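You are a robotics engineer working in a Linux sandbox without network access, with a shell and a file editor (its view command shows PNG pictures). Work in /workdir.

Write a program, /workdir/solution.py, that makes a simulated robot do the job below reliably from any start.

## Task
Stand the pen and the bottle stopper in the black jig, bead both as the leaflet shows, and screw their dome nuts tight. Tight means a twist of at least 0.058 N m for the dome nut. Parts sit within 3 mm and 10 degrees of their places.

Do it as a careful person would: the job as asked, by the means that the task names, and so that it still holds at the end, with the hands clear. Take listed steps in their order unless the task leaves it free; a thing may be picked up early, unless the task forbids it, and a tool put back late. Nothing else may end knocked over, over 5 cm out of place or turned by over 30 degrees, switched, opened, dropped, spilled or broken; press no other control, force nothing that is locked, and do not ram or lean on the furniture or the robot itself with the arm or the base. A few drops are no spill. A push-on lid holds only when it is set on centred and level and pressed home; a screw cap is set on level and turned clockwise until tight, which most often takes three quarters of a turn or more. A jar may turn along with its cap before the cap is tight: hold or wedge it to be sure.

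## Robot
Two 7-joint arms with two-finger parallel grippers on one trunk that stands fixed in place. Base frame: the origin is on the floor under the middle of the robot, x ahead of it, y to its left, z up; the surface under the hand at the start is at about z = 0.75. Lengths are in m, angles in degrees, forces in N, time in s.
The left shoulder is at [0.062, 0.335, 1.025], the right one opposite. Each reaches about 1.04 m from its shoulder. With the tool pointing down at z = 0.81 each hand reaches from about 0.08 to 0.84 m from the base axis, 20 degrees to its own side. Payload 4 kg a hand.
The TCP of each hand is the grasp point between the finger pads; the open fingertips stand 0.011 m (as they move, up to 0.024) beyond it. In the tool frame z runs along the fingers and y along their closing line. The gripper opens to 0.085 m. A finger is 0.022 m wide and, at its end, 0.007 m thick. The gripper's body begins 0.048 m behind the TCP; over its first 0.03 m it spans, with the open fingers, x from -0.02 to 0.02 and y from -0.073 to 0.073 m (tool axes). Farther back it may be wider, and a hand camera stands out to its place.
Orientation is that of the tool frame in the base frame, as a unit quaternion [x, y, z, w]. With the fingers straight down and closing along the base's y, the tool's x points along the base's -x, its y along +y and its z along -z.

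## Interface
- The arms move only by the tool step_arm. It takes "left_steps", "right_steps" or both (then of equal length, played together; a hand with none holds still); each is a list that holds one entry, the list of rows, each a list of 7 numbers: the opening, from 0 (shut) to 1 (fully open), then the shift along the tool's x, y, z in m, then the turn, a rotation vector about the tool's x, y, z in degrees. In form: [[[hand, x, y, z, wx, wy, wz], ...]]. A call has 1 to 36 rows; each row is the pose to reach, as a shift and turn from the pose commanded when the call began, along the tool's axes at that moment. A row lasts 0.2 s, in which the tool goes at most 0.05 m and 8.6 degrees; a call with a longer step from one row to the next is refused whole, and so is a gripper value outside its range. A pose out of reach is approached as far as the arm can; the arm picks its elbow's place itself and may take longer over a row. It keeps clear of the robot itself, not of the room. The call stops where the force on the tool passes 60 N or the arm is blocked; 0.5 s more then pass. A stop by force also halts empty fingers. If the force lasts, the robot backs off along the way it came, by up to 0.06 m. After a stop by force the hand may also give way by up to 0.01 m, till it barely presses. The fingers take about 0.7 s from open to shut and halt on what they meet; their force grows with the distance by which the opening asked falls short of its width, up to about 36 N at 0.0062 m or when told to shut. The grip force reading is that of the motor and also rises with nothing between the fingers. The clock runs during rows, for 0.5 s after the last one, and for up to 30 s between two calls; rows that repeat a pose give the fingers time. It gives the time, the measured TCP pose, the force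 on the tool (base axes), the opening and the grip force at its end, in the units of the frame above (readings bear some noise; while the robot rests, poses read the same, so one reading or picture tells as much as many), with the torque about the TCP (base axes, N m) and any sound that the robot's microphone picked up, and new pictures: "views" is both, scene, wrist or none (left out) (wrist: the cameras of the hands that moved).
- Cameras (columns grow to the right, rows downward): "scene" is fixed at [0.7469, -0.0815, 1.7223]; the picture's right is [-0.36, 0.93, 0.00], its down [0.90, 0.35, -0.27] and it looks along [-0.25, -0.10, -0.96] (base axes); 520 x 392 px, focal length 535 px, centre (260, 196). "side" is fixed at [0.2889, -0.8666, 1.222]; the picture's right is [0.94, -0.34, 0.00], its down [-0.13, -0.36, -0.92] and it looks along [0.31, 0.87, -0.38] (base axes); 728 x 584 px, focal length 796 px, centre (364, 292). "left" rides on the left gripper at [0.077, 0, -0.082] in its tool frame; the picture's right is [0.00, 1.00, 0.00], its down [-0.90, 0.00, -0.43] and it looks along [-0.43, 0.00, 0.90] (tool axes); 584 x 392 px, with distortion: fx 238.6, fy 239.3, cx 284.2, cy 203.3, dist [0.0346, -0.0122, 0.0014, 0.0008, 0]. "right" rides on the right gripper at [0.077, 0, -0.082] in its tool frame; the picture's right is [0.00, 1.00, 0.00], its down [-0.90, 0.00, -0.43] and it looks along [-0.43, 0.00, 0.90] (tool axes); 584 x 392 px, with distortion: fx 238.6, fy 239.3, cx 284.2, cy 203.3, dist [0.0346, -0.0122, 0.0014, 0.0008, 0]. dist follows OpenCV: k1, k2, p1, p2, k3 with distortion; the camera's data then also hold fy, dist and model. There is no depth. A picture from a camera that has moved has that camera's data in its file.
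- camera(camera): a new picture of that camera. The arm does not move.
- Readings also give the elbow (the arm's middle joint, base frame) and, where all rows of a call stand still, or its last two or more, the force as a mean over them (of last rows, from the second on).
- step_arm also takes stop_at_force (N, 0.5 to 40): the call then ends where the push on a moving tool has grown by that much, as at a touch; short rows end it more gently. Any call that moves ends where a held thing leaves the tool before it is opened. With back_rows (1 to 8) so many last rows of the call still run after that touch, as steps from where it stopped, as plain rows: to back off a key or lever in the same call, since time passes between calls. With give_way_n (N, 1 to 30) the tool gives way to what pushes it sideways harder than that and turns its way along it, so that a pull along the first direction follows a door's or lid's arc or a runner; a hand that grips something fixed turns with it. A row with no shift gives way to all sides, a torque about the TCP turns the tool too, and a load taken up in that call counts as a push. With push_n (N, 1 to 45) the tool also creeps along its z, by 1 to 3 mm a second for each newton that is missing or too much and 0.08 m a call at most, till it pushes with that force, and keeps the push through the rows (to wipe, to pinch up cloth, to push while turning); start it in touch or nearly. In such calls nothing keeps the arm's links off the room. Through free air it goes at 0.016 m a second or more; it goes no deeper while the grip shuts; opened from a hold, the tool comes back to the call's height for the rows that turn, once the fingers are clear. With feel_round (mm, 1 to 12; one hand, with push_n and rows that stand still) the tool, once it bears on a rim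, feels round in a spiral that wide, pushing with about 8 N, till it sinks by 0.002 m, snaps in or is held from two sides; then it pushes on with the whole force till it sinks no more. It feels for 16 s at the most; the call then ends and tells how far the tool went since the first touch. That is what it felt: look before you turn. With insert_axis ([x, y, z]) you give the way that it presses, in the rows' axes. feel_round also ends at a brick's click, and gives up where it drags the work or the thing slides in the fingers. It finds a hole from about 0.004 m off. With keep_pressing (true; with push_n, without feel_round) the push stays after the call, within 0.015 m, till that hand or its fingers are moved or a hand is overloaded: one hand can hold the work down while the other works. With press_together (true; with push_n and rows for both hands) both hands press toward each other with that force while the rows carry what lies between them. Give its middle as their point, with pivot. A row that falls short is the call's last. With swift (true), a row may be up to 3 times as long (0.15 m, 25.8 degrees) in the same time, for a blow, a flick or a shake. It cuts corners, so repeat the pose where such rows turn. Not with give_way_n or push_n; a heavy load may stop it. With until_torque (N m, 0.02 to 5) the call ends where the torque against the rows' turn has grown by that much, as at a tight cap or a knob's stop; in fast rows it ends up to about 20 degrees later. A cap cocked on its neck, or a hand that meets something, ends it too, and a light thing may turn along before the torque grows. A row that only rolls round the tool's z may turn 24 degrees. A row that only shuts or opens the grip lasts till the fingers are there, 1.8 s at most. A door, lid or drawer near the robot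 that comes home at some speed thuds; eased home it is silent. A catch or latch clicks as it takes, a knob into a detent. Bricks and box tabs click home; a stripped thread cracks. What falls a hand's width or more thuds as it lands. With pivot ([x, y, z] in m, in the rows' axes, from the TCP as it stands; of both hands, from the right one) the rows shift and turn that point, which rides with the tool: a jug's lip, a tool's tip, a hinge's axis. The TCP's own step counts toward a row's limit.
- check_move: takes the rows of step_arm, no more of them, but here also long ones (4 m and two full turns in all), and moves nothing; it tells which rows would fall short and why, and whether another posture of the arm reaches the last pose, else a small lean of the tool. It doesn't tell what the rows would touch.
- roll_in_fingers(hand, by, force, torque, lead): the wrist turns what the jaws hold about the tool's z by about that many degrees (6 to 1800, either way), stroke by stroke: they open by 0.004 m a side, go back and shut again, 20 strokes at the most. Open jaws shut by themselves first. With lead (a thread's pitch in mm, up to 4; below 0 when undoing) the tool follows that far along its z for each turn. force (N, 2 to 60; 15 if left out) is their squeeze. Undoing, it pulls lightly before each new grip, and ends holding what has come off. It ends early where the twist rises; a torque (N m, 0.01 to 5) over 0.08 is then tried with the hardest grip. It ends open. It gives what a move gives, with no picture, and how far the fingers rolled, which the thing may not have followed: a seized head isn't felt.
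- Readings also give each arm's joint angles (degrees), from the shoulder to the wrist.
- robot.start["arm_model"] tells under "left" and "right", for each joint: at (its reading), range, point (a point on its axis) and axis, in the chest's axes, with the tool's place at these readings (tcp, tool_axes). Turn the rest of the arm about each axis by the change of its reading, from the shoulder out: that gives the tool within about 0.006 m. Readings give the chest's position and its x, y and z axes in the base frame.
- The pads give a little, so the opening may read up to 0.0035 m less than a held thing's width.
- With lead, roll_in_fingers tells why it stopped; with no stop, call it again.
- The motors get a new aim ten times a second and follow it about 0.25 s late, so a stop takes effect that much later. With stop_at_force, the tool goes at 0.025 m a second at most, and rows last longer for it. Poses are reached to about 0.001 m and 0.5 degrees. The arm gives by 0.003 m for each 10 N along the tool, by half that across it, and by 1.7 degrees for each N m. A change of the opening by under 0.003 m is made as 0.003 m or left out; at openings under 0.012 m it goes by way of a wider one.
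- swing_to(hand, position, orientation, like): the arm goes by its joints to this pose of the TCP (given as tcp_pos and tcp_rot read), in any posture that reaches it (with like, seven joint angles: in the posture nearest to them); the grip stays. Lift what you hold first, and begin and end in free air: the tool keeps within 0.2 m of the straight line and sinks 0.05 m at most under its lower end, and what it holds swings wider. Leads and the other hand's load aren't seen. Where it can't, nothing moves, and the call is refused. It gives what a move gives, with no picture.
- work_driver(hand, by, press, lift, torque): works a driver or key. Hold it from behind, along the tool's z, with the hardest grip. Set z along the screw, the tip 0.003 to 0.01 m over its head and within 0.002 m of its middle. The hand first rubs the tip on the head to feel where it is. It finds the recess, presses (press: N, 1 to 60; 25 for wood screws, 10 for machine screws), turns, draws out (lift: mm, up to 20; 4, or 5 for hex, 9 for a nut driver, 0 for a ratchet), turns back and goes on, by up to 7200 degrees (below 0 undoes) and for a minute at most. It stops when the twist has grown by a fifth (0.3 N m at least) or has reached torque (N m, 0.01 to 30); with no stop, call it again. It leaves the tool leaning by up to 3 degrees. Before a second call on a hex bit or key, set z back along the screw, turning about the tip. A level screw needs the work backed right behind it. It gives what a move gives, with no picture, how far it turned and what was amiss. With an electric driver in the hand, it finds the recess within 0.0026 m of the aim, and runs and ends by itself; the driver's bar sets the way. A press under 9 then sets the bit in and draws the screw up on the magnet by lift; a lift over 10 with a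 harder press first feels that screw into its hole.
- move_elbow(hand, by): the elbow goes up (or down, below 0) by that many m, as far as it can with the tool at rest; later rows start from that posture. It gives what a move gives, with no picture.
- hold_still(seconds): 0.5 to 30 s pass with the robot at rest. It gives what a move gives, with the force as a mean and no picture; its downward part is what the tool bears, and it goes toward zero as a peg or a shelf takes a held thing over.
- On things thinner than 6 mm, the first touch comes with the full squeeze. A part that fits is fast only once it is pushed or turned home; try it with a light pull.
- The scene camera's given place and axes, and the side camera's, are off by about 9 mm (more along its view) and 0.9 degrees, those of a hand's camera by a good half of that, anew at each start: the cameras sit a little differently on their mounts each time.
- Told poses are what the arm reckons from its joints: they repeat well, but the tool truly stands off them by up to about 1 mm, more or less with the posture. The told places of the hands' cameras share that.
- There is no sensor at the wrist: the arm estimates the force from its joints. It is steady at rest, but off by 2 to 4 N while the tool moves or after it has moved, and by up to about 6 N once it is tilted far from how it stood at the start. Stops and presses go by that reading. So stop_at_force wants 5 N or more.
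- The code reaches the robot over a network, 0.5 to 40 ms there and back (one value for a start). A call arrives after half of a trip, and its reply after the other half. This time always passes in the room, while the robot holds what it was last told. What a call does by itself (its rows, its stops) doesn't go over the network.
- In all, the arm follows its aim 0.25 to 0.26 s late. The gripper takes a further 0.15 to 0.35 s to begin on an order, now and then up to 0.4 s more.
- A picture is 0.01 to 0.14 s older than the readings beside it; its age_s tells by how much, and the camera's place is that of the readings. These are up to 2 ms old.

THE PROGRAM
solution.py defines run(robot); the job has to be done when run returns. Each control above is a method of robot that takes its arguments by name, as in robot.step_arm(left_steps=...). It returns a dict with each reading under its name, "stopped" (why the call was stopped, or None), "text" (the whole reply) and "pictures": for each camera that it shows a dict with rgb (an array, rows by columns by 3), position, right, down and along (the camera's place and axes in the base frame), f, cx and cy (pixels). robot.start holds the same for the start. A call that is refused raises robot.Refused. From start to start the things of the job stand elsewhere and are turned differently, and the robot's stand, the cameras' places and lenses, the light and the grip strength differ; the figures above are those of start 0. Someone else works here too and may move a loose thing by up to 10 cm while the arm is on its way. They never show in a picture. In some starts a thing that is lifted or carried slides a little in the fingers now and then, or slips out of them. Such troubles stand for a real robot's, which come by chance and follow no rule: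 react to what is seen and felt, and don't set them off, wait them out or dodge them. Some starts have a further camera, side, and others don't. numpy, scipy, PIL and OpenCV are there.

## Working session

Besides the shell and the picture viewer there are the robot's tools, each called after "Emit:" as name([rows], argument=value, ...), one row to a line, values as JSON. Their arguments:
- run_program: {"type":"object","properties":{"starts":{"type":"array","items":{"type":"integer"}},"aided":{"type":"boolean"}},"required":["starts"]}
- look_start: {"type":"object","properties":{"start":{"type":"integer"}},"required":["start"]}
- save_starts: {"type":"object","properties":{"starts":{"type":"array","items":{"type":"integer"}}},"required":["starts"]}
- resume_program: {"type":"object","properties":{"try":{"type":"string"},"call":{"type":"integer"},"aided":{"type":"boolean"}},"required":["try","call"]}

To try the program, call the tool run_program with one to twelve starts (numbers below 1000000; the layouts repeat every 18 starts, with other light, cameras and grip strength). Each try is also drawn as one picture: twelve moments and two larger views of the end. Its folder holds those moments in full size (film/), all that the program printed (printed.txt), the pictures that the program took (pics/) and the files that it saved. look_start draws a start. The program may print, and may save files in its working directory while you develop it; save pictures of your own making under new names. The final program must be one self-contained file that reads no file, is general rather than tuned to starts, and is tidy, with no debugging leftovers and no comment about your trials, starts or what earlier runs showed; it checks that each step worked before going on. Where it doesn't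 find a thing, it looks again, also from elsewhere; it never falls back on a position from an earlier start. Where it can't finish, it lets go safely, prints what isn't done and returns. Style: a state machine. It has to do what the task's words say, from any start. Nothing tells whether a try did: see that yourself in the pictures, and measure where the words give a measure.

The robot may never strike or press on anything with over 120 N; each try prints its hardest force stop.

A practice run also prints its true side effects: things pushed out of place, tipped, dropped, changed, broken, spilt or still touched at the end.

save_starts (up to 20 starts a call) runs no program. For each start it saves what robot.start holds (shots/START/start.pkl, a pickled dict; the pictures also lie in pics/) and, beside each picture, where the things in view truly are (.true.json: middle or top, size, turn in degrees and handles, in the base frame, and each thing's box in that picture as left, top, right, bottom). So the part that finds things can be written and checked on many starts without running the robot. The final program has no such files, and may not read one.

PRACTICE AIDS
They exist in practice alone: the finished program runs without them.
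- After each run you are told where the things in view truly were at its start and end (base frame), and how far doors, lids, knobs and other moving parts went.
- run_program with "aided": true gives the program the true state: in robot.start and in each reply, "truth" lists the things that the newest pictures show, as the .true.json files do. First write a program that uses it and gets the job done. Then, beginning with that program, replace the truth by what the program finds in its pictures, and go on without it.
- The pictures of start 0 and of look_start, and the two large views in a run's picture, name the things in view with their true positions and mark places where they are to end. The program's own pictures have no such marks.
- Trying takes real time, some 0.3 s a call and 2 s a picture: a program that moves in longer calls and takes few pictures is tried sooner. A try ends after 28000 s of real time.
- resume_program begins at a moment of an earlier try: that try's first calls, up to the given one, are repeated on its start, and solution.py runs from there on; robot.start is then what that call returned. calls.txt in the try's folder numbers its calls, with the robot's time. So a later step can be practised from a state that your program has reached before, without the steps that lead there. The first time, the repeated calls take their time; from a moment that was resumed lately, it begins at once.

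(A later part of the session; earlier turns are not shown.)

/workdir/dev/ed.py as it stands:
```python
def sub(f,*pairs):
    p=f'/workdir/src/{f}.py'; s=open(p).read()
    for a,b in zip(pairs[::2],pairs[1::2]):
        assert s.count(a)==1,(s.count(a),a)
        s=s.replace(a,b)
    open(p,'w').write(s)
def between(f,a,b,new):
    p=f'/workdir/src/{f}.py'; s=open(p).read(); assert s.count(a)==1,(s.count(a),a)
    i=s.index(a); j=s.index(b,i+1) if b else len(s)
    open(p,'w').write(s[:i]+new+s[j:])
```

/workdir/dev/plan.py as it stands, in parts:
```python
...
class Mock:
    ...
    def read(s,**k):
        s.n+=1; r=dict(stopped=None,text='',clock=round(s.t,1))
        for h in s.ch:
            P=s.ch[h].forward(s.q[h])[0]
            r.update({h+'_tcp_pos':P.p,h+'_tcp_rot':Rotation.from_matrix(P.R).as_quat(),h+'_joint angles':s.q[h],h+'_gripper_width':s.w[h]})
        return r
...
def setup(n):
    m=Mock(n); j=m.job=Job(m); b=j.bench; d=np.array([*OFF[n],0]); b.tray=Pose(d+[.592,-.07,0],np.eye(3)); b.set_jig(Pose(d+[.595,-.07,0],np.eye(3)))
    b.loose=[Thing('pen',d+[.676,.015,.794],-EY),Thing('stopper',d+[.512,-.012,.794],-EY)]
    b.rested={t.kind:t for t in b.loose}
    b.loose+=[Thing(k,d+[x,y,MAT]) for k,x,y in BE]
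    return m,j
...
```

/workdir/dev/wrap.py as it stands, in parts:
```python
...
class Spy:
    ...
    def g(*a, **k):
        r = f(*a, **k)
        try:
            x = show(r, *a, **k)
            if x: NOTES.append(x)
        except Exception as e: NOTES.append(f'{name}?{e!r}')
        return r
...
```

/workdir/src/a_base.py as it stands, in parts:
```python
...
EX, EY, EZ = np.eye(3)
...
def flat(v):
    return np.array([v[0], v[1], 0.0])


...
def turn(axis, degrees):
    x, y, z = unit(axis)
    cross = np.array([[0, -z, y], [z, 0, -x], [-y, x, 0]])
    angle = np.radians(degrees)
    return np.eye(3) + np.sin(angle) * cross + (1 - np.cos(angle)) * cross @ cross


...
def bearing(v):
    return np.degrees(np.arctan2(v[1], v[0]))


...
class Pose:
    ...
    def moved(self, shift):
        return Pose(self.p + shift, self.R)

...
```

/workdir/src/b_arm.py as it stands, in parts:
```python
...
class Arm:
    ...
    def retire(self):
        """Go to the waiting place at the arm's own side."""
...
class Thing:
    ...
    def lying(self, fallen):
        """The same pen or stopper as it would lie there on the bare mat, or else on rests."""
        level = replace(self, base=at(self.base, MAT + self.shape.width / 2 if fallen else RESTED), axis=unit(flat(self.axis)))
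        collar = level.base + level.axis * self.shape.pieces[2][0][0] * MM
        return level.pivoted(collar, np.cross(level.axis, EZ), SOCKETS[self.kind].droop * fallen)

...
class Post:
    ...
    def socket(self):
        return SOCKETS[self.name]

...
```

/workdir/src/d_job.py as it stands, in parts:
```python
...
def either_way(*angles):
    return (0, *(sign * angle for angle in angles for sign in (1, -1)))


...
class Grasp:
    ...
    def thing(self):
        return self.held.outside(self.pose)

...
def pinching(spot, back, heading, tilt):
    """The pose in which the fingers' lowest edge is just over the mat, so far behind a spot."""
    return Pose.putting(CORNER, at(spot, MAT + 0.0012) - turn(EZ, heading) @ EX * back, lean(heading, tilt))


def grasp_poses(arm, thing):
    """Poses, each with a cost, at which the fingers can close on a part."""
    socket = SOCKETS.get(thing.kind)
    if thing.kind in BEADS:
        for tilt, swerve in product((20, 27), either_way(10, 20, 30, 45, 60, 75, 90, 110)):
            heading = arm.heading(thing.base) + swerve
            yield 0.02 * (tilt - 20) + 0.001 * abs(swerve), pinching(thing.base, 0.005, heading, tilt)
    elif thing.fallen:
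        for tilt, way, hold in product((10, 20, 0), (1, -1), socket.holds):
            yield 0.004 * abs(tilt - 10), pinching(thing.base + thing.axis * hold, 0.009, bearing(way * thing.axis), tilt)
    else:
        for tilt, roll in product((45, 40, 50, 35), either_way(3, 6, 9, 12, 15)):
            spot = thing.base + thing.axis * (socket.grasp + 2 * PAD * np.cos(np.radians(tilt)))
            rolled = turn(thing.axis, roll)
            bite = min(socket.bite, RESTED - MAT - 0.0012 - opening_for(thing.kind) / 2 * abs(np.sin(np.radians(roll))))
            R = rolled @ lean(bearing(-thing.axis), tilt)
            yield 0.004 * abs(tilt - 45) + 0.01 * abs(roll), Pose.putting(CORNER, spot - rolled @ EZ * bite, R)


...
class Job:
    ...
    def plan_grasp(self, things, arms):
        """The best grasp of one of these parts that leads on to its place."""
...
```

```bash
cd /workdir && sed -n 400,640p src/d_job.py; cat dev/wrap.py dev/build.sh dev/exp3.py dev/mc2.py
```

```text
        above, over, down = first_way(arm, self.ways(self.grasp), "the rests")
        arm.travel([above, over], [down])
        self.check_load()
        arm.settle(over)
        arm.feel(down)
        self.release()
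        self.bench.loose.append(self.bench.rested[self.post.name])
        return State.CHOOSE

    def watch(self, arm):
        """A view from an arm that is set by the jig in it."""
        view, score = registered(arm.look(), self.bench)
        if score < 0.75:
            raise Trouble("the jig is not to be seen")
        return view

    def stand(self):
        """Stand the held part in its socket while the other hand watches from the side."""
        post, grasp, arm, watcher = self.post, self.grasp, self.grasp.arm, self.grasp.arm.partner
        path = first_way(arm, self.ways(grasp), "the socket")
        arm.travel(path[:1], path[1:])
        self.check_load()
        watcher.opening = STROKE
        watcher.travel(first_way(watcher, watch_ways(self.bench, watcher, post, path[1]), "watch the socket"))
        over = self.aim(path[1])
        try:
            self.insert(arm, post, grasp.held)
        except Trouble:
            arm.glide([arm.pose.raised_to(over.p[2])], 0.004, stop_at_force=10)
            raise
        self.release()
        post.stands = True
        return State.SEAT

    def aim(self, over):
        """Bring the held part upright over its socket, by what the other hand sees of it."""
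        post, grasp, arm = self.post, self.grasp, self.grasp.arm
        arm.settle(over)
        for _ in range(4):
            self.check_load()
            hand = arm.pose
            seen = refine_long([self.watch(arm.partner)], grasp.held.outside(hand), hand.R.T[::2], [hand.R[:, 1]], 0.012)
            if seen.score < 1.0:
                raise Trouble(f"the {post.name} is not to be seen in the fingers")
            across = hand.R[:, 1]
            seen = seen.moved(across * ((self.watch(arm).told.p - seen.base) @ across))
            grasp.held = seen.inside(hand)
            over = Pose.putting(grasp.held.base, at(post.place, post.socket.top + 0.008), align(seen.axis, EZ) @ hand.R)
            arm.settle(over)
            if np.linalg.norm(flat(seen.base - post.place)) < 0.002 and angle_between(seen.axis, EZ) < 3:
                return over
        raise Trouble(f"the {post.name} doesn't come to hang straight")

    def seat(self):
        """See that the part that was let go stands at its full depth; else take it once more and press it home."""
        post, grasp, arm = self.post, self.grasp, self.grasp.arm
        for _ in range(3):
            inserted = arm.pose
            arm.move(inserted.moved(-inserted.R[:, 2] * 0.06))
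            view = self.watch(arm.partner)
            part = find_post([view], post)
            proud = proudness(view, part)
            if part.score < 1.2:
                raise Trouble(f"the {post.name} is not seen to stand")
            if proud < 0.0035:
                break
            arm.settle(inserted.moved(EZ * proud))
            arm.grip(0)
            with suppress(Trouble):
                self.insert(arm, post, part.moved(EZ * proud).inside(arm.pose))
            self.release()
        arm.partner.retire()
        return State.CHOOSE

    @staticmethod
    def insert(arm, post, held):
        """Lower a part into its socket, as deep as the fingers may go, and feel it past any catch."""
        socket, start = post.socket, arm.pose
        fingers = start.world([CORNER, CORNER * (-1, 1, 1)])[:, 2].min()
        way = min(start.world(held.base)[2] - socket.foot + 0.001, fingers - socket.top - 0.0015)
        if arm.feel(start.moved(-EZ * way), 12):
            for _ in range(4):
                before = arm.pose.p[2]
                arm.play([np.zeros(6)] * 3, push_n=10, feel_round=2, insert_axis=(-EZ @ arm.pose.R).tolist())
                if before - arm.pose.p[2] < 0.0007 or start.p[2] - arm.pose.p[2] > way - 0.002:
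                    break
        if start.p[2] - arm.pose.p[2] < way - 0.005:
            raise Trouble(f"the {post.name} doesn't go into its socket")

    # ------------------------------------------------------------ beading

    def sight_post(self, arm, path):
        """Look at the post from the path's two sights; gives the views and the part as it stands there."""
        arm.travel(path[:2], path[2:])
        views = [arm.look(0.12)]
        arm.move(path[2], step=0.025)
        views.append(arm.look(0.12))
        part = find_post(views, self.post)
        if part.score < 1.2:
            raise Trouble(f"the {self.post.name} is not to be seen in its socket")
        return views, part

    def thread(self):
        """Put the held bead or nut on the rod."""
        post, grasp, arm, kind = self.post, self.grasp, self.grasp.arm, self.grasp.held.kind
        views, part = self.sight_post(arm, first_way(arm, self.ways(grasp), "the rod"))
        self.check_load()
        seen = find_held(views, grasp.held)
        held = grasp.held.moved(seen.middle - grasp.held.middle)
        over = Pose.putting(held.base, at(part.end, post.tip), arm.pose.R)
        goes_on = self.nut_goes_on if kind == "nut" else self.bead_goes_on
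        ring = [turn(EZ, angle) @ unit(flat(over.R[:, 1])) * 0.0026 for angle in (0, 180, 60, 240, 120, 300)]
        for miss in [np.zeros(3), *ring]:
            arm.settle(over.moved(miss + EZ * 0.005))
            if goes_on(arm, held, over.moved(miss)):
                self.release()
                post.beads.append(kind)
                arm.move(arm.pose.raised_to(over.p[2] + 0.025))
                return State.CHOOSE
            arm.settle(arm.pose.raised_to(over.p[2] + 0.005))
        raise Trouble(f"the {kind} doesn't go on the rod")

    def nut_goes_on(self, arm, held, over):
        """Press the nut on the rod's tip. If the thread has caught it, the beads come along at a light pull."""
        arm.feel(over.moved(-EZ * 0.0055))
        self.check_load()
        pressed = arm.look()
        arm.settle(pressed.hand.moved(EZ * 0.015))
        if likeness(pressed, arm.look(), pressed.hand.world(held.base) - EZ * 0.04) < 0.77:
            return False
        arm.feel(pressed.hand.moved(-EZ * 0.002))
        return True

    def bead_goes_on(self, arm, held, over):
        """If the rod enters the bead, slide the bead down till it is felt to rest on the one below."""
        post = self.post
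        arm.feel(over.moved(-EZ * 0.007))
        self.check_load()
        if over.p[2] - arm.pose.p[2] < 0.004:
            return False
        foot, point = arm.pose.world(held.base), at(post.place, post.socket.foot)
        seat = arm.pose.moved((point - foot) * (foot[2] - post.seat) / (foot[2] - point[2]))
        stopped = seat.p[2] + 0.004 < arm.pose.p[2] and not arm.glide([seat.moved(EZ * 0.003)], 0.005, stop_at_force=8)
        if not stopped and not arm.feel(seat.moved(-EZ * 0.005)):
            arm.move(over.moved(EZ * 0.01), step=0.01)
            raise Trouble(f"the {held.kind} finds nothing to rest on")
        return True

    # ------------------------------------------------------------ tightening

    def tighten(self):
        """Hold the standing part with one hand and roll its nut tight with the other."""
        bench, post = self.bench, self.post
        turner = min(self.arms, key=lambda arm: np.linalg.norm(flat(post.place - arm.chain.shoulder)))
        holder = turner.partner
        turner.retire()
        above, behind, hold = first_way(holder, hold_ways(bench, holder, post), f"hold the {post.name}")
        holder.opening = opening_for(post.name) + 0.005
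        holder.travel([above, behind], [hold])
        self.watch(holder)
        try:
            holder.move(hold.moved(-hold.R[:, 2] * 0.02))
            holder.feel(hold)
            if abs(holder.grip(post.socket.squeeze) - SHAPES[post.name].width) > 0.005:
                raise Trouble(f"the fingers don't hold the {post.name}")
            self.roll_nut(turner, post)
        finally:
            holder.grip(opening_for(post.name) + 0.005)
            holder.move(behind)
        if nut_gap(holder.look(), post) > 0.0025:
            raise Trouble(f"the nut isn't down on the beads of the {post.name}")
        post.tight = True
        return State.CHOOSE

    def roll_nut(self, arm, post):
        path = first_way(arm, turn_ways(arm, post), "the nut")
        arm.opening = opening_for("nut")
        views, part = self.sight_post(arm, path)
        if find_post(views, replace(post, beads=post.beads[:-1])).score > part.score + 0.1:
            post.beads.pop()
            raise Trouble(f"the nut isn't on the {post.name}")
        over, near, grip = (pose.moved(flat(part.end - post.place)) for pose in path[3:])
        try:
            arm.settle(over, near, grip)
            if abs(arm.grip(NUT.width - 0.0035) - NUT.width) > 0.002:
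                raise Trouble("the fingers don't hold the nut")
            stops = 0
            for _ in range(8):
                stops += "twist" in self.link.call("roll_in_fingers", hand=arm.name, by=1200, force=20,
                                                   torque=TIGHT, lead=PITCH)["text"]
                if stops == 3:
                    return
            raise Trouble("the nut doesn't get tight")
        finally:
            arm.grip(opening_for("nut"))
            rolled = grip.R.T @ arm.pose.R
            arm.move(*(Pose(pose.p, pose.R @ rolled) for pose in (near, over)))
            arm.retire()

    # ------------------------------------------------------------ setbacks and the end

    def put_back(self):
        """Set what is held down where it was taken."""
        grasp, arm = self.grasp, self.grasp.arm
        if not arm.pose.near(grasp.pose, 0.03, 5):
            arm.travel([arm.high(grasp.lifted), grasp.lifted], [grasp.pose])
        arm.feel(grasp.pose)
        self.release()

    def recover(self):
        """Come clear of the work, and start over with empty hands and a fresh look."""
        if self.loaded:
            self.grasp.arm.partner.retire()
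            self.loaded = self.grasp.arm.width > 0.003
        if self.loaded:
            self.put_back()
        return State.SURVEY if self.bench.tray else State.ORIENT

    def finish(self):
        for clear in [self.put_back] * self.loaded + [arm.retire for arm in self.arms]:
            try:
                clear()
            except Trouble as trouble:
                print(f"finish: {trouble}")
        for post in self.bench.posts.values():
            if post.tight:
                print(f"The {post.name} is beaded and its nut is tight.")
            else:
                print(f"Not done at the {post.name}: {', '.join(post.missing + ['tightening'])}.")
        return State.DONE


def run(robot):
    Job(robot).run()


# ================= development wrapper
import pickle, time, sys, os
np.set_printoptions(suppress=True, linewidth=200)
def mm(v, n=1): return (np.asarray(v, float) * 1000).round(n).tolist()
class Spy:
    def __init__(s, robot):
        s.r = robot; s.start = robot.start; s.Refused = robot.Refused; s.n = 0; s.truth = robot.start.get('truth') or []; s.calls = []; s.views = []; s.state = ''; s.job = None; s.marks = []
    def __getattr__(s, c):
        def f(**a):
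            s.n += 1
            try: r = getattr(s.r, c)(**a)
            except s.Refused as e: print('   ! refused', s.n, c, str(e)[:100]); raise
            if r.get('truth'): s.truth = r['truth']
            s.calls.append((s.n, s.state, c, a, {k: v for k, v in r.items() if k not in ('pictures', 'arm_model')}))
            x = ' | '.join(l for l in r['text'].split('\n') if l and not l.startswith(('clock', 'left_', 'right_', 'chest', 'left joints', 'right joints')))
            x = __import__('re').sub(r'stops so far: \d+(, the hardest at \d+ N)?( \| )?', '', x)
            if c != 'camera' and x and 'changed by as much' not in x and 'fingers rolled' not in x: print('   !', s.n, r.get('clock'), x[:170])
            if 'fingers rolled' in x: NOTES.append('roll ' + x.split('fingers rolled: ')[1].split()[0] + '!' * ('twist' in x))
            if c == 'camera':
                j = s.job; arm = [m for m in j.arms if m.name == a['camera']]; p = dict(r['pictures'][a['camera']])
                p['rgb'] = cv2.imencode('.png', p['rgb'])[1]
                s.views.append(dict(n=s.n, state=s.state, cam=a['camera'], pic=p, truth=r.get('truth'), mount=arm and (arm[0].mount.p, arm[0].mount.R), snap=snap(j),
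                                    read={k: v for k, v in j.link.readings.items() if k not in ('pictures', 'arm_model', 'truth')}))
            return r
        return f
    def near(s, kind, p):
        c = [t for t in s.truth if kind in t['name'].split()]
        return min(c, key=lambda t: np.linalg.norm(np.array(t['centre']) - p), default=None)
    def err(s, th):
        t = s.near(th.kind, th.middle)
        return '' if t is None else f"err {mm(th.middle - t['centre'])} tilt {t['tilt']}"
def plain(o):
    if isinstance(o, Arm): return ('#Arm', o.name)
    if isinstance(o, (Pose, Thing, Post, Bench, Grasp)): return ('#' + type(o).__name__, {k: plain(v) for k, v in o.__dict__.items()})
    if isinstance(o, dict): return {k: plain(v) for k, v in o.items()}
    if isinstance(o, list): return [plain(v) for v in o]
    return o
def unplain(o, job):
    if isinstance(o, tuple) and o and isinstance(o[0], str) and o[0][0] == '#':
        if o[0] == '#Arm': return [a for a in job.arms if a.name == o[1]][0]
        c = globals()[o[0][1:]]; x = Bench() if c is Bench else object.__new__(c); x.__dict__.update({k: unplain(v, job) for k, v in o[1].items()}); return x
    if isinstance(o, dict): return {k: unplain(v, job) for k, v in o.items()}
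    if isinstance(o, list): return [unplain(v, job) for v in o]
    return o
def snap(j):
    return dict(bench=plain(j.bench), post=j.post and j.post.name, arms=[(plain(a.mount), a.opening) for a in j.arms],
                rest={k: plain(v) for k, v in j.__dict__.items() if k not in ('link', 'bench', 'arms', 'post', 'troubles')}, troubles=dict(j.troubles))
def restore(j, d):
    j.bench.__dict__.update(unplain(d['bench'], j).__dict__); j.post = j.bench.posts.get(d['post']); j.troubles = Counter(d['troubles'])
    for a, (m, o) in zip(j.arms, d['arms']): a.mount, a.opening = unplain(m, j), o
    j.__dict__.update({k: unplain(v, j) for k, v in d['rest'].items()})
NOTES = []
def watch(name, show):
    f = globals()[name]
    def g(*a, **k):
        r = f(*a, **k)
        try:
            x = show(r, *a, **k)
            if x: NOTES.append(x)
        except Exception as e: NOTES.append(f'{name}?{e!r}')
        return r
    globals()[name] = g
def run(robot):
    spy = Spy(robot)
    if RESUME: spy.start = dict(spy.start, pictures=pickle.load(open('/workdir/shots/0/start.pkl', 'rb'))['pictures'])
    job = spy.job = Job(spy); state = State.ORIENT
    watch('find_tray', lambda r, v: f'tray {mm(r[0].p[:2],0)} {bearing(r[0].R[:,0]):.1f} s{r[1]:.1f}')
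    watch('calibrate', lambda r, *a: f'cal {mm(r[0].p)} {rotvec(r[0].R).round(2).tolist()} n{r[1]}')
    watch('find_jig', lambda r, v, b, *a, **k: f'jig {mm((r[0].p - (b.jig.p if b.jig else 0))[:2])} {bearing(r[0].R[:,0]):.1f} s{r[1]:.1f}')
    watch('registered', lambda r, v, b: f'reg {mm(r[0].told.p - v.told.p)} s{r[1]:.1f}')
    watch('find_post', lambda r, v, p: f'post tip {mm((r.base + r.axis * r.shape.length - p.place)[:2])} s{r.score:.1f} {spy.err(r)}')
    watch('find_held', lambda r, v, t: f'held {mm(r.middle - t.middle)} t{angle_between(r.axis, t.axis):.0f} s{r.score:.1f} {spy.err(r.outside(v[-1].hand))}')
    watch('refine_long', lambda r, v, t, *a: spy.state != 'survey' and f'long {mm(barrel(r) - barrel(t))} t{angle_between(r.axis, t.axis):.1f} s{r.score:.1f} {spy.err(r)}')
    watch('likeness', lambda r, *a: f'like {r:.2f}')
    watch('nut_gap', lambda r, *a: f'gap {r * 1000:.1f}')
    watch('proudness', lambda r, *a: f'proud {r * 1000:.1f}')
    feel = Arm.feel
    def felt(arm, pose, force=6):
        r = feel(arm, pose, force); NOTES.append(f'feel {"T" if r else "f"}{(arm.pose.p[2] - pose.p[2]) * 1000:.1f}'); return r
    Arm.feel = felt
    base = 0
    if RESUME:
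        m = [m for m in pickle.load(open(f'/workdir/runs/{RESUME[0]}/log.pkl', 'rb'))['marks'] if m[0] == RESUME[1]][-1]
        restore(job, m[2]); state = State(m[1]); spy.n = base = m[0]
    def save(): pickle.dump(dict(views=spy.views, calls=spy.calls, marks=spy.marks), open('log.pkl', 'wb'))
    try:
        while state is not State.DONE:
            spy.state = state.value; n = spy.n; t = time.process_time(); spy.marks.append((n, state.value, snap(job)))
            new = job.advance(state); x = ''
            if state is State.SURVEY: x = ' '.join(f"{t.kind[:4]}{'' if t.upright else '~'}:{t.score:.1f}" + (f"({np.linalg.norm(t.middle - spy.near(t.kind, t.middle)['centre']) * 1000:.0f})" if spy.near(t.kind, t.middle) else '') for t in job.bench.loose)
            if state is State.CHOOSE and new is State.LOCATE: x = f'== {job.post.name} {job.grasp.held.kind} {job.grasp.arm.name} {mm(job.grasp.thing.middle, 0)}'
            if state is State.LOCATE and new is State.PICK: x = f's{job.grasp.held.score:.1f} {spy.err(job.grasp.thing)}'
            if state is State.PICK: x = f'w {job.grasp.arm.width}'
            print(n, round(job.link.readings['clock']), state.value, x, ' | '.join(NOTES), f'({time.process_time() - t:.0f}s)'); NOTES.clear(); sys.stdout.flush()
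            state = new
            if STOP(job, state): break
    finally:
        save(); sys.stdout.write('\n' * QUIET)
RESUME = None; QUIET = 0
STOP = lambda job, state: False
#!/bin/bash
# build.sh final | dev [extra python lines]
cd /workdir
cat src/a_base.py src/b_arm.py src/c_vision.py src/d_job.py > solution.py
if [ "$1" = dev ]; then cat dev/wrap.py >> solution.py; shift; for l in "$@"; do echo "$l" >> solution.py; done; fi
python -m py_compile solution.py && wc -l solution.py
_pick = Job.pick; LAID = []
def pick(self):
    st = _pick(self); g = self.grasp
    if g.held.kind in SHIFT and g.held.kind not in LAID:
        LAID.append(g.held.kind); a = g.arm
        up = g.lifted.moved(EZ * 0.02); d = np.array([*SHIFT[g.held.kind], 0])
        a.move(up, up.moved(d), step=0.02); a.feel(g.pose.moved(d - EZ * 0.012))
        a.grip(g.held.shape.width + 0.004); self.loaded = False; a.move(a.pose.moved(EZ * 0.05)); a.retire()
        self.bench.loose.append(g.thing)
        return State.CHOOSE
    return st
Job.pick = pick
STOP = lambda job, state: all(p.stands for p in job.bench.posts.values()) and state is State.CHOOSE
__name__='x'
exec(open('/workdir/dev/plan.py').read())
rng=np.random.default_rng(int(sys.argv[1])); res=[]
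for it in range(int(sys.argv[2])):
    n=rng.choice(list(OFF)); m,j=setup(n); b=j.bench
    for a in j.arms: a.opening=0.035; a.retire()
    k=sys.argv[3]
    if k=='stopper': b.posts['pen'].stands=True; b.loose=[t for t in b.loose if t.kind!='pen']
    j.post=b.posts[k]; t=[t for t in b.loose if t.kind==k][0]; b.loose.remove(t); tries=0
    while True:
        tries+=1
        u=t.moved(turn(EZ,rng.uniform(0,360))@EX*rng.uniform(0.03,0.1)); u=u.lying(True); B=u.balls()
        if (np.abs(b.tray.local(B[:,:3])[:,:2])>TRAY).any(): continue
        dj=(np.linalg.norm(np.maximum(np.abs(b.jig.local(B[:,:3])[:,:2])-PLATE,0),axis=1)-B[:,3]).min()
        do=min((np.hypot(B[:,0]-x,B[:,1]-y)-rr-B[:,3]).min() for x,y,rr,_ in b.columns())
        if min(dj,do)>0.004: break
    b.loose.append(u); t0=time.time()
    try: g=j.plan_grasp([u],j.arms); ok=True
    except Trouble: ok=False
    res.append((ok,min(dj,do),tries))
    print(ok,'layout',n,k,'shift',((u.base-t.base)[:2]*1000).round(),f'jig {dj*1000:.0f} other {do*1000:.0f} {time.time()-t0:.0f}s',flush=True)
R=np.array(res); print(len(R),R[:,0].mean(),R[:,2].mean())
```

```bash
cd /workdir && cat dev/plan.py | head -60; cat dev/v1.py; grep -v '^$' runs/029_start4037/printed.txt | head -20
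```

```text
import pickle,json,sys,time
for f in ('a_base','b_arm','c_vision','d_job'): exec(open(f'/workdir/src/{f}.py').read())
class Refused(Exception): pass
class Mock:
    Refused=Refused
    def __init__(s,n):
        s.start=pickle.load(open(f'/workdir/shots/{n}/start.pkl','rb')); s.t=0; s.n=0; s.swings=0; s.minm=99
        s.ch={h:Chain(s.start,h) for h in('left','right')}; s.q={h:np.array(s.start[h+'_joint angles'],float) for h in s.ch}; s.w={h:0.085 for h in s.ch}
    def read(s,**k):
        s.n+=1; r=dict(stopped=None,text='',clock=round(s.t,1))
        for h in s.ch:
            P=s.ch[h].forward(s.q[h])[0]
            r.update({h+'_tcp_pos':P.p,h+'_tcp_rot':Rotation.from_matrix(P.R).as_quat(),h+'_joint angles':s.q[h],h+'_gripper_width':s.w[h]})
        return r
    def step_arm(s,left_steps=None,right_steps=None,**o):
        h='left' if left_steps else 'right'; rows=(left_steps or right_steps)[0]; assert len(rows)<=36
        P=s.ch[h].forward(s.q[h])[0]; last=P
        for r in rows:
            Q=Pose(P.world(r[1:4]),P.R@Rotation.from_rotvec(r[4:],degrees=True).as_matrix())
            assert Q.near(last,0.05,8.6); s.t+=0.2; last=Q
            q=s.ch[h].follow(Q,s.q[h]); assert q is not None,'reach'
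            m=np.minimum(q-s.ch[h].limits[:,0],s.ch[h].limits[:,1]-q).min(); s.minm=min(s.minm,m); assert m>0,('limit',q); s.q[h]=q
        s.t+=0.5; s.w[h]=rows[-1][0]*0.085; return s.read()
    def swing_to(s,hand,position,orientation,like): s.t+=3.4; s.g=min(getattr(s,"g",9),[a for a in s.job.arms if a.name==hand][0].sweep_gap(s.q[hand],np.array(like))); s.q[hand]=np.array(like); s.swings+=1; return s.read()
OFF={0:(0,0),1:(0,.1),3:(.1,0),4:(.05,-.05),5:(.05,0),6:(.05,.05),8:(.1,.1),9:(0,-.05),12:(0,.15),17:(.1,.15)}
BE=[('silver',.522,-.205),('pink',.57,-.205),('yellow',.618,-.205),('nut',.666,-.205),('gold',.547,-.26),('gold',.595,-.26),('gold',.643,-.26),('teal',.522,.065),('silver',.57,.065),('blue',.618,.065),('gold',.666,.065),('nut',.547,.12),('white',.595,.12),('purple',.643,.12)]
def setup(n):
    m=Mock(n); j=m.job=Job(m); b=j.bench; d=np.array([*OFF[n],0]); b.tray=Pose(d+[.592,-.07,0],np.eye(3)); b.set_jig(Pose(d+[.595,-.07,0],np.eye(3)))
    b.loose=[Thing('pen',d+[.676,.015,.794],-EY),Thing('stopper',d+[.512,-.012,.794],-EY)]
    b.rested={t.kind:t for t in b.loose}
    b.loose+=[Thing(k,d+[x,y,MAT]) for k,x,y in BE]
    return m,j
def dry(n,verbose):
    m,j=setup(n); b=j.bench; out=[]; t0=time.time()
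    for a in j.arms: a.opening=0.035; a.retire()
    j.look_from=lambda arm,pose:(arm.partner.retire(),arm.travel([arm.high(pose),pose]))
    for x,y in product((0.62,0.45),either_way(0.25)): a=j.arms[y<0]; j.look_from(a,overlooking(a,[x,y],CRUISE+0.10))
    for a in j.arms:
        s=a.chain.side; j.look_from(a,overlooking(a,b.tray.world([0,0.05*s,0]),CRUISE+0.02))
        for sw,sh in ((-30,0.19),(30,0.13)): p=b.tray.world([0,sh*s,0]); j.look_from(a,overlooking(a,p,MAT+0.125,a.heading(p)+sw))
        for x,y,sw in ((0,0.10,0),(0.03,0.18,30),(-0.05,0.03,-20),(-0.04,0.2,-20)): j.look_from(a,overlooking(a,b.tray.world([x,y*s,0]),CRUISE,-sw*s))
    sw0=m.swings
    while (st:=j.choose()) is not State.FINISH:
        p=j.post
        if st is State.TIGHTEN:
            t=min(j.arms,key=lambda a:np.linalg.norm(flat(p.place-a.chain.shoulder))); h=t.partner; t.retire()
            w=first_way(h,hold_ways(b,h,p),'hold'); h.opening=opening_for(p.name)+.005; h.travel(w[:2],w[2:]); h.move(w[2])
            u=first_way(t,turn_ways(t,p),'nut'); t.opening=opening_for('nut'); t.travel(u[:2],u[2:]); t.move(*u[2:]); t.move(u[4],u[3]); t.retire(); h.move(w[1]); p.tight=True
            out.append(f"T {t.name[0]} lean {angle_between(u[-1].R[:,2],-EZ):.1f} hold {bearing(w[2].R[:,2]):.0f}"); continue
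        g=j.grasp; a=g.arm; a.partner.retire(); a.opening=g.opening; k=g.held.kind
        th=[t for t in b.loose if np.linalg.norm(t.middle-g.thing.middle)<MM][0]; gap=b.clearance(trace(g.path[:-2],0.02),g.opening,[th])
        a.travel(g.path[:2],g.path[2:]+g.onward); a.move(*g.path[2:-1]); b.loose.remove(th)
        w=first_way(a,j.ways(g),'put')
        if k in BEADS: a.travel(w[:2],w[2:]); a.move(*w[2:]); p.beads.append(k); a.move(w[3].moved(EZ*0.025))
        else:
            lg=0
            a.travel(w[:1],w[1:]); o=a.partner; o.opening=STROKE; ww=first_way(o,watch_ways(b,o,p,w[1]),'watch'); o.travel(ww); a.move(*w[1:3]); og=(np.linalg.norm(a.balls()[0][:,None]-o.balls()[0],axis=2)-a.balls()[1][:,None]-o.balls()[1]).min(); a.move(w[3]); p.stands=True; o.retire()
            out.append(f"{k} {a.name[0]} roll {np.degrees(np.arcsin(g.pose.R[2,1])):.0f} tilt {angle_between(g.pose.R[:,2],-EZ):.0f} gap {gap*1000:.0f} hd {bearing(w[1].R[:,2]):.0f} one {len(g.onward)>0} loadgap {lg*1000:.0f} watch {bearing(ww[1].R[:,2]):.0f} {np.linalg.norm(flat(ww[1].p-p.place)):.2f} og {og*1000:.0f}")
        if verbose: print(k,a.name,round(gap,3),m.swings,round(m.t))
    print(n,'t',round(m.t),'swings',sw0,m.swings-sw0,"margin",round(m.minm),"gap",round(m.g,3),f'{time.time()-t0:.0f}s\n   ','\n    '.join(out[:2]),out[2:])
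import pickle,sys,time; sys.path.insert(0,'/workdir/dev')
from mont import *
for f in ('a_base','b_arm','c_vision','d_job'): exec(open(f'/workdir/src/{f}.py').read())
_w=open('/workdir/dev/wrap.py').read(); exec(_w[:_w.index('NOTES = []')])
_L={}
def log(run):
    if run not in _L: _L[run]=pickle.load(open(f'/workdir/runs/{run}/log.pkl','rb'))
    return _L[run]
class Replay:
    def __init__(s,run,e):
        n=int(run.split('start')[1]); s.start=dict(pickle.load(open(f'/workdir/shots/{n%18}/start.pkl','rb'))); s.read=e['read']; s.e=e
    def camera(s,camera): return dict(pictures={camera:dict(s.e['pic'],rgb=cv2.imdecode(s.e['pic']['rgb'],1))})
def entry(run,n): return [e for e in log(run)['views'] if e['n']==n][0]
def load(run,n):
    e=entry(run,n); j=Job(Replay(run,e)); j.link.readings=e['read']; m0=[a.mount for a in j.arms]; restore(j,e['snap'])
    for a,m in zip(j.arms,m0):
        a.m0=m
        if run<'020': a.mount=MOUNTS.get((run,a.name),m)
    a=[a for a in j.arms if a.name==e['cam']][0]
    return a.look(),j
import os
MOUNTS={k:Pose(*v) for k,v in pickle.load(open('/workdir/v/mounts.pkl','rb')).items()} if os.path.exists('/workdir/v/mounts.pkl') else {}
def views(run,*states): return [e['n'] for e in log(run)['views'] if not states or e['state'] in states]
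def truth(run,n,kind,p=None):
    c=[t for t in entry(run,n)['truth'] or [] if kind in t['name'].split()]
    return min(c,key=lambda t:0 if p is None else np.linalg.norm(np.array(t['centre'])-p),default=None)
def overlay(v,solids=(),centre=None,r=25,s=5,label='',mask=False):
    im=np.clip(v.colour[:,:,::-1],0,255).astype(np.uint8).copy()
    if mask: im[cv2.morphologyEx(v.free,cv2.MORPH_GRADIENT,np.ones((2,2)))>0]=(255,0,255)
    if centre is None: x0=y0=0
    else:
        u,w=v.project(centre); x0=int(np.clip(u-r,0,im.shape[1]-2*r)); y0=int(np.clip(w-r,0,im.shape[0]-2*r)); im=im[y0:y0+2*r,x0:x0+2*r]
    im=up(im,s)
    for S in solids:
        P,W=outline(v,S)
        for (a,b),w in zip(v.project(P),W):
            c=(int((a-x0+0.5)*s),int((b-y0+0.5)*s))
            if abs(c[0])<1e4 and abs(c[1])<1e4: cv2.rectangle(im,(c[0]-(s>3),c[1]-(s>3)),c,(0,255,0) if not w[2:].any() else (0,0,255),-1)
    cv2.putText(im,label,(3,14),0,0.45,(0,0,0),3); cv2.putText(im,label,(3,14),0,0.45,(255,255,255),1)
    return im
def calls(run,a,b):
    for n,st,c,ar,r in log(run)['calls']:
        if a<=n<=b and c!='camera':
            h='left' if 'left_steps' in ar or ar.get('hand')=='left' else 'right'
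            print(n,st,c,h[0],{k:v for k,v in ar.items() if k in('stop_at_force','push_n')},r['clock'],r[h+'_tcp_pos'],r[h+'_ft_force'],r[h+'_gripper_width'],(r['stopped'] or '')[:60])
0 53 orient  tray [646.0, -72.0] 0.4 s2.3 | cal [-3.4, -31.9, -103.4] [0.15, 0.29, 0.2] n12 | cal [0.7, -28.0, -110.5] [-0.67, 0.04, -0.45] n11 (10s)
25 66 survey pen~:3.0 stop~:2.0 silv:2.3 gold:2.3 gold:2.1 gold:2.0 gold:2.4 silv:2.6 teal:2.5 whit:3.0 nut:1.9 yell:2.3 purp:2.1 blue:2.4 pink:1.9 nut:1.7 jig [645.0, -71.6] -0.1 s2.2 (3s)
30 66 choose == pen pen right [726.0, -66.0, 794.0]  (1s)
30 81 locate s2.2  long [0.5, 1.0, 0.0] t0.3 s2.2  | long [0.5, 1.0, 0.0] t0.2 s2.2  | long [0.8, 5.1, 0.0] t1.3 s1.5  | long [3.2, 5.0, 0.0] t0.2 s1.5  (1s)
37 90 pick w 0.0108 feel f-0.7 (0s)
41 116 stand  reg [0.5, -0.1, 0.5] s2.2 | long [-0.2, -0.2, 0.4] t0.2 s1.6  | reg [1.0, -1.3, -0.1] s2.4 | reg [0.5, 0.1, 0.4] s1.7 | long [-0.1, -0.1, -0.5] t0.3 s1.6  | reg [1.1, -1.5, -0.1] s2.3 | feel f-0.2 (1s)
56 124 seat  reg [0.3, -0.3, 0.6] s1.4 | post tip [1.1, 0.8] s1.8  | proud -4.2 (0s)
61 124 choose == stopper stopper right [562.0, -81.0, 794.0]  (1s)
61 131 locate s2.0  long [0.4, 1.0, 0.0] t0.0 s2.0  | long [0.3, 1.0, 0.0] t0.0 s2.0  | long [1.1, 3.0, 0.0] t0.4 s1.8  | long [1.1, 3.0, 0.0] t0.4 s1.8  (1s)
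65 140 pick w 0.0232 feel f0.4 (0s)
   ! 85 181.9 the right tool went since the first touch: [-0.0003, 0.0004, -0.0011]
   ! 86 198.6 the right tool went since the first touch: [0.0003, 0.0002, 0.0001]
70 200 stand  reg [0.5, -0.6, 1.1] s1.5 | long [1.4, 0.8, -0.0] t0.6 s1.7  | reg [0.6, -1.0, -0.1] s2.7 | reg [0.5, -0.6, 1.1] s1.5 | long [0.1, 0.0, -0.7] t0.1 s1.4  | reg [0.6, -1.1, -0.2] s2.5 | feel T5.3 (1s)
87 209 seat  reg [0.2, -0.8, 1.2] s0.9 | post tip [0.9, 0.5] s1.7  | proud 0.6 (0s)
92 209 choose == pen pink right [621.0, -206.0, 784.0]  (1s)
92 222 locate s3.4   (2s)
98 231 pick w 0.0184 feel f0.1 (0s)
102 247 thread  post tip [0.4, 1.2] s2.8  | held [0.2, 0.0, 0.1] t0 s2.4  | feel f0.3 | feel T5.0 (0s)
113 247 choose == stopper silver right [572.0, -206.0, 780.0]  (1s)
113 250 locate s2.6   (1s)
```

```bash
cd /workdir && cp -r src src_031 && python - <<'E'
exec(open('dev/ed.py').read())
sub('src/d_job.py','''        for tilt, way, hold in product((10, 20, 0), (1, -1), socket.holds):
            yield 0.004 * abs(tilt - 10), pinching(thing.base + thing.axis * hold, 0.009, bearing(way * thing.axis), tilt)
''','''        for tilt, roll, way, hold in product((10, 0, 20, 30), either_way(9), (1, -1), socket.holds):
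            spot = thing.base + thing.axis * hold
            pose, rolled = pinching(spot, 0.009, bearing(way * thing.axis), tilt), turn(flat(thing.axis), roll)
            yield 0.004 * abs(tilt - 10) + 0.01 * abs(roll), Pose(spot + rolled @ (pose.p - spot) + EZ * 0.0002 * abs(roll), rolled @ pose.R)
''')
E
(python dev/mc2.py 1 30 pen > v/mcp.txt 2>&1 &) ; python dev/mc2.py 2 30 stopper > v/mcs.txt 2>&1; sleep 20; cat v/mcp.txt v/mcs.txt
```

```text
False layout 5 pen shift [-38.  11.] jig 8 other 23 0s
True layout 6 pen shift [-36.  25.] jig 9 other 22 0s
False layout 6 pen shift [-38.  -4.] jig 8 other 23 0s
False layout 3 pen shift [-33.   9.] jig 12 other 18 0s
False layout 5 pen shift [21. 86.] jig 67 other 10 0s
False layout 8 pen shift [-32.  72.] jig 14 other 10 8s
True layout 9 pen shift [-24.  18.] jig 21 other 10 0s
True layout 1 pen shift [-34. -50.] jig 11 other 15 0s
True layout 12 pen shift [-37.  57.] jig 8 other 8 1s
True layout 12 pen shift [-41.  46.] jig 5 other 8 1s
True layout 6 pen shift [-27.  65.] jig 18 other 5 1s
False layout 4 pen shift [ 21. -80.] jig 67 other 12 0s
True layout 9 pen shift [-35.  -0.] jig 10 other 20 0s
True layout 6 pen shift [-41.  29.] jig 4 other 17 0s
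False layout 8 pen shift [22. 53.] jig 67 other 7 0s
True layout 12 pen shift [-36. -44.] jig 10 other 16 0s
True layout 4 pen shift [-31.  -1.] jig 14 other 16 0s
False layout 4 pen shift [ 26. -18.] jig 71 other 11 0s
False layout 9 pen shift [ 26. -70.] jig 71 other 13 0s
False layout 4 pen shift [ 19. -70.] jig 64 other 7 0s
False layout 3 pen shift [-25. -21.] jig 21 other 10 1s
False layout 12 pen shift [-37. -18.] jig 8 other 22 0s
False layout 0 pen shift [24. 63.] jig 70 other 10 0s
False layout 17 pen shift [-25. -20.] jig 20 other 11 1s
True layout 0 pen shift [-24.  21.] jig 22 other 9 0s
True layout 5 pen shift [-21.  33.] jig 25 other 6 0s
True layout 1 pen shift [-31.  17.] jig 14 other 17 1s
True layout 4 pen shift [-36.   8.] jig 10 other 21 0s
False layout 8 pen shift [-24. -22.] jig 21 other 10 1s
False layout 8 pen shift [25. 43.] jig 70 other 10 0s
30 0.4666666666666667 4.766666666666667
True layout 12 stopper shift [-26.  83.] jig 67 other 9 2s
False layout 3 stopper shift [35. 48.] jig 5 other 19 0s
False layout 8 stopper shift [27. 35.] jig 14 other 5 0s
False layout 8 stopper shift [32. -7.] jig 8 other 8 0s
False layout 4 stopper shift [24. 64.] jig 16 other 8 5s
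False layout 12 stopper shift [ 28. -26.] jig 13 other 7 0s
False layout 3 stopper shift [30. -7.] jig 10 other 6 2s
False layout 1 stopper shift [23. 58.] jig 17 other 6 3s
False layout 5 stopper shift [34. 49.] jig 6 other 18 0s
True layout 1 stopper shift [26. 40.] jig 14 other 8 0s
False layout 17 stopper shift [22. 46.] jig 18 other 5 1s
True layout 1 stopper shift [ 30. -72.] jig 10 other 6 0s
False layout 0 stopper shift [-23.  57.] jig 63 other 6 12s
False layout 4 stopper shift [32. 40.] jig 9 other 12 0s
False layout 5 stopper shift [-29. -27.] jig 69 other 8 12s
True layout 4 stopper shift [34. 77.] jig 7 other 11 0s
False layout 4 stopper shift [ 35. -27.] jig 5 other 14 0s
False layout 9 stopper shift [34. 62.] jig 7 other 17 0s
False layout 5 stopper shift [ 31. -36.] jig 10 other 6 0s
True layout 3 stopper shift [31. 82.] jig 11 other 7 1s
True layout 8 stopper shift [ 30. -96.] jig 12 other 10 1s
False layout 4 stopper shift [ 34. -26.] jig 7 other 12 0s
False layout 12 stopper shift [-22.  45.] jig 62 other 5 11s
False layout 17 stopper shift [36. 18.] jig 4 other 9 0s
False layout 12 stopper shift [31. 26.] jig 10 other 4 0s
False layout 1 stopper shift [ 33. -57.] jig 7 other 6 0s
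False layout 12 stopper shift [24. 56.] jig 17 other 7 3s
False layout 0 stopper shift [ 32. -66.] jig 9 other 6 0s
True layout 9 stopper shift [-26.  66.] jig 66 other 9 0s
False layout 17 stopper shift [25. 47.] jig 16 other 8 1s
30 0.23333333333333334 10.5Traceback (most recent call last):
  File "<stdin>", line 2, in <module>
  File "<string>", line 2, in sub
FileNotFoundError: [Errno 2] No such file or directory: '/workdir/src/src/d_job.py.py'
```

```bash
cd /workdir && cat dev/ed.py && diff -r src src_031 && echo same; ls src_031
```

```text
def sub(f,*pairs):
    p=f'/workdir/src/{f}.py'; s=open(p).read()
    for a,b in zip(pairs[::2],pairs[1::2]):
        assert s.count(a)==1,(s.count(a),a)
        s=s.replace(a,b)
    open(p,'w').write(s)
def between(f,a,b,new):
    p=f'/workdir/src/{f}.py'; s=open(p).read(); assert s.count(a)==1,(s.count(a),a)
    i=s.index(a); j=s.index(b,i+1) if b else len(s)
    open(p,'w').write(s[:i]+new+s[j:])
same
a_base.py
b_arm.py
c_vision.py
d_job.py
```

```bash
cd /workdir && python - <<'E'
exec(open('dev/ed.py').read())
sub('d_job','''        for tilt, way, hold in product((10, 20, 0), (1, -1), socket.holds):
            yield 0.004 * abs(tilt - 10), pinching(thing.base + thing.axis * hold, 0.009, bearing(way * thing.axis), tilt)
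''','''        for tilt, roll, way, hold in product((10, 0, 20, 30), either_way(9), (1, -1), socket.holds):
            spot = thing.base + thing.axis * hold
            pose, rolled = pinching(spot, 0.009, bearing(way * thing.axis), tilt), turn(flat(thing.axis), roll)
            yield 0.004 * abs(tilt - 10) + 0.01 * abs(roll), Pose(spot + rolled @ (pose.p - spot) + EZ * 0.0002 * abs(roll), rolled @ pose.R)
''')
E
(timeout 500 python dev/mc2.py 1 30 pen > v/mcp.txt 2>&1 &) ; timeout 500 python dev/mc2.py 2 30 stopper > v/mcs.txt 2>&1; sleep 20; grep -v ^True v/mcp.txt v/mcs.txt | cut -d: -f2
```

```text
False layout 3 pen shift [-33.   9.] jig 12 other 18 2s
False layout 8 pen shift [22. 53.] jig 67 other 7 2s
False layout 4 pen shift [ 26. -18.] jig 71 other 11 0s
False layout 9 pen shift [ 26. -70.] jig 71 other 13 0s
False layout 3 pen shift [-25. -21.] jig 21 other 10 3s
False layout 0 pen shift [24. 63.] jig 70 other 10 0s
False layout 8 pen shift [25. 43.] jig 70 other 10 0s
30 0.7666666666666667 4.766666666666667
False layout 8 stopper shift [32. -7.] jig 8 other 8 3s
False layout 12 stopper shift [ 28. -26.] jig 13 other 7 2s
False layout 3 stopper shift [30. -7.] jig 10 other 6 6s
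False layout 1 stopper shift [23. 58.] jig 17 other 6 14s
False layout 17 stopper shift [22. 46.] jig 18 other 5 11s
False layout 0 stopper shift [-23.  57.] jig 63 other 6 39s
False layout 5 stopper shift [-29. -27.] jig 69 other 8 36s
False layout 5 stopper shift [ 31. -36.] jig 10 other 6 1s
False layout 12 stopper shift [-22.  45.] jig 62 other 5 36s
False layout 12 stopper shift [31. 26.] jig 10 other 4 0s
False layout 12 stopper shift [24. 56.] jig 17 other 7 13s
False layout 17 stopper shift [25. 47.] jig 16 other 8 9s
30 0.6 10.5
```

```bash
cd /workdir && cat > dev/t35.py <<'E'
__name__='x'
exec(open('/workdir/dev/plan.py').read())
for k,shifts in dict(pen=[(-0.031,0.047),(-0.03,0.03)],stopper=[(0.027,0.072),(0.028,0.05)]).items():
    for s in shifts:
        m,j=setup(5); b=j.bench
        for a in j.arms: a.opening=0.035; a.retire()
        if k=='stopper': b.posts['pen'].stands=True; b.loose=[t for t in b.loose if t.kind!='pen']
        j.post=b.posts[k]; t=[t for t in b.loose if t.kind==k][0]; b.loose.remove(t)
        u=t.moved([*s,0]).lying(True); b.loose.append(u)
        try: g=j.plan_grasp([u],j.arms); print(k,s,g.arm.name,g.pose.R.round(2).tolist())
        except Trouble as e: print(k,s,e)
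E
python dev/t35.py; dev/build.sh dev "$(cat dev/exp3.py)" "SHIFT=dict(pen=(-0.031,0.047),stopper=(0.027,0.072))" "RESUME=('029_start4037', 25)"
```

```text
pen (-0.031, 0.047) left [[0.0, -1.0, 0.0], [-0.87, -0.0, -0.5], [0.5, 0.0, -0.87]]
pen (-0.03, 0.03) left [[0.0, -1.0, 0.0], [-0.94, -0.0, -0.34], [0.34, 0.0, -0.94]]
stopper (0.027, 0.072) left [[0.05, -0.99, -0.15], [-0.94, -0.0, -0.34], [0.34, 0.16, -0.93]]
stopper (0.028, 0.05) left [[0.0, -1.0, 0.0], [-0.94, -0.0, -0.34], [0.34, 0.0, -0.94]]
1932 solution.py
```

Emit:
resume_program(try="029_start4037", call=25, aided=true)

```text
start 4037: the program ran to its end; ended at 927 s after 300 calls; force stops 0; side effects: none; picture: runs/031_start4037/film.png
truly, at the start (base frame, m): pen blank middle [0.726, -0.065, 0.794], turned 0.0 degrees; round pink bead middle [0.62, -0.205, 0.783], turned -90.0 degrees; gold spacer middle [0.716, 0.065, 0.78], turned -90.0 degrees; faceted white bead middle [0.645, 0.12, 0.783], turned -90.0 degrees; gold spacer middle [0.597, -0.26, 0.78], turned -90.0 degrees; round purple bead middle [0.693, 0.12, 0.783], turned -90.0 degrees; silver spacer middle [0.572, -0.205, 0.78], turned -90.0 degrees; bottle stopper middle [0.562, -0.078, 0.794], turned -177.0 degrees; silver spacer middle [0.62, 0.065, 0.78], turned -90.0 degrees; round teal bead middle [0.572, 0.065, 0.783], turned -90.0 degrees; gold spacer middle [0.645, -0.26, 0.78], turned -90.0 degrees; faceted blue bead middle [0.668, 0.065, 0.783], turned -90.0 degrees; gold spacer middle [0.693, -0.26, 0.78], turned -90.0 degrees; round yellow bead middle [0.668, -0.205, 0.783], turned -90.0 degrees; dome nut middle [0.597, 0.12, 0.784], turned -90.0 degrees; dome nut middle [0.716, -0.205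, 0.784], turned -90.0 degrees
truly, at the end (base frame, m): pen blank middle [0.645, -0.028, 0.866], turned 30.0 degrees; round pink bead middle [0.645, -0.028, 0.878], turned -75.0 degrees; gold spacer middle [0.716, 0.065, 0.78], turned -90.0 degrees; faceted white bead middle [0.645, -0.029, 0.901], turned -99.0 degrees; gold spacer middle [0.645, -0.029, 0.89], turned -69.0 degrees; round purple bead middle [0.645, -0.029, 0.923], turned -96.0 degrees; silver spacer middle [0.645, -0.029, 0.935], turned -84.0 degrees; bottle stopper middle [0.585, -0.004, 0.791], turned -40.0 degrees; silver spacer middle [0.62, 0.065, 0.78], turned -90.0 degrees; round teal bead middle [0.572, 0.065, 0.783], turned -90.0 degrees; gold spacer middle [0.645, -0.029, 0.912], turned -69.0 degrees; faceted blue bead middle [0.668, 0.065, 0.783], turned -90.0 degrees; gold spacer middle [0.693, -0.26, 0.78], turned -90.0 degrees; round yellow bead middle [0.668, -0.205, 0.783], turned -90.0 degrees; dome nut middle [0.645, -0.028, 0.947], turned -115.0 degrees; dome nut middle [0.716, -0.205, 0.784], turned -90.0 degrees
err [0.6, -1.1, -0.0] tilt 0 | held [-0.5, 0.0, -0.3] t0 s2.3 err [0.0, 0.1, 0.7] tilt 1 | feel f-0.4 | feel T5.3 (0s)
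181 495 choose == pen gold right [596.0, -261.0, 780.0]  (1s)
181 499 locate s3.5 err [0.2, -0.7, 0.0] tilt 0  (1s)
183 508 pick w 0.0137 feel f-0.2 (0s)
188 523 thread  post tip [-0.3, 0.2] s2.9 err [0.8, -1.2, -0.0] tilt 0 | held [-0.4, -0.1, -0.3] t12 s3.1 err [-0.3, -0.4, -0.6] tilt 0 | feel f0.4 | feel T4.7 (0s)
198 523 choose == pen white right [645.0, 120.0, 783.0]  (0s)
198 526 locate   (1s)
200 530 locate s4.3 err [0.1, -0.6, 0.0] tilt 0  (1s)
202 539 pick w 0.0167 feel f-0.4 (0s)
207 554 thread  post tip [-0.8, 0.6] s2.6 err [0.5, -0.9, -0.0] tilt 0 | held [-0.5, -0.0, -0.4] t0 s1.7 err [-0.1, -0.1, -0.8] tilt 0 | feel f0.0 | feel T4.7 (0s)
218 554 choose == pen gold right [644.0, -261.0, 780.0]  (1s)
218 558 locate s3.5 err [0.1, -0.9, 0.0] tilt 0  (1s)
220 566 pick w 0.014 feel f0.4 (0s)
224 581 thread  post tip [-0.3, 0.2] s2.9 err [0.9, -1.2, -0.0] tilt 0 | held [-0.1, -0.2, -0.1] t12 s2.9 err [-0.2, -0.0, 0.9] tilt 0 | feel f-0.1 | feel T5.4 (0s)
235 581 choose == pen purple left [693.0, 119.0, 784.0]  (1s)
235 589 locate s1.9 err [-0.0, -1.1, 0.5] tilt 0  (1s)
238 597 pick w 0.0176 feel f0.3 (0s)
242 611 thread  post tip [-1.3, 0.5] s2.3 err [0.2, -1.1, -0.0] tilt 0 | held [-0.4, 0.4, -0.3] t4 s2.1 err [0.1, -0.2, 0.2] tilt 0 | feel f0.6 | feel T5.3 (0s)
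253 611 choose == pen silver right [573.0, -206.0, 780.0]  (1s)
253 618 locate s2.8 err [0.5, -0.5, 0.0] tilt 0  (1s)
256 626 pick w 0.0131 feel f-0.1 (0s)
260 640 thread  post tip [-0.1, 0.1] s2.5 err [0.8, -1.1, -0.0] tilt 0 | held [-0.0, -0.5, -0.0] t12 s2.5 err [-0.2, 0.1, 0.3] tilt 1 | feel f-0.4 | feel T5.0 (0s)
271 640 choose == pen nut left [598.0, 117.0, 784.0]  (1s)
271 647 locate s2.1 err [0.2, -0.1, 0.5] tilt 0  (1s)
274 656 pick w 0.0148 feel f0.3 (0s)
279 670 thread  post tip [-0.4, 1.2] s2.0 err [0.8, -0.7, -0.0] tilt 0 | held [0.3, 0.2, 0.2] t16 s1.8 err [-0.7, -0.5, -0.0] tilt 1 | feel T2.6 | like 0.98 | feel T2.0 (1s)
292 670 choose   (0s)
292 918 tighten  reg [-0.4, -1.4, 0.6] s1.5 | feel f-0.3 | post tip [0.1, 0.9] s2.3 err [1.4, -0.6, -0.0] tilt 0 | post tip [-2.3, 2.0] s1.7 err [-0.9, 0.5, -0.0] tilt 0 | roll 870.0 | roll 910.0 | roll 373.0! | roll 2.0! | roll 1.0! | gap 0.5 (1s)
322 918 choose   (0s)
The pen is beaded and its nut is tight.
Not done at the stopper: stopper, silver, teal, gold, blue, gold, yellow, nut, tightening.
322 927 finish   (0s)
```

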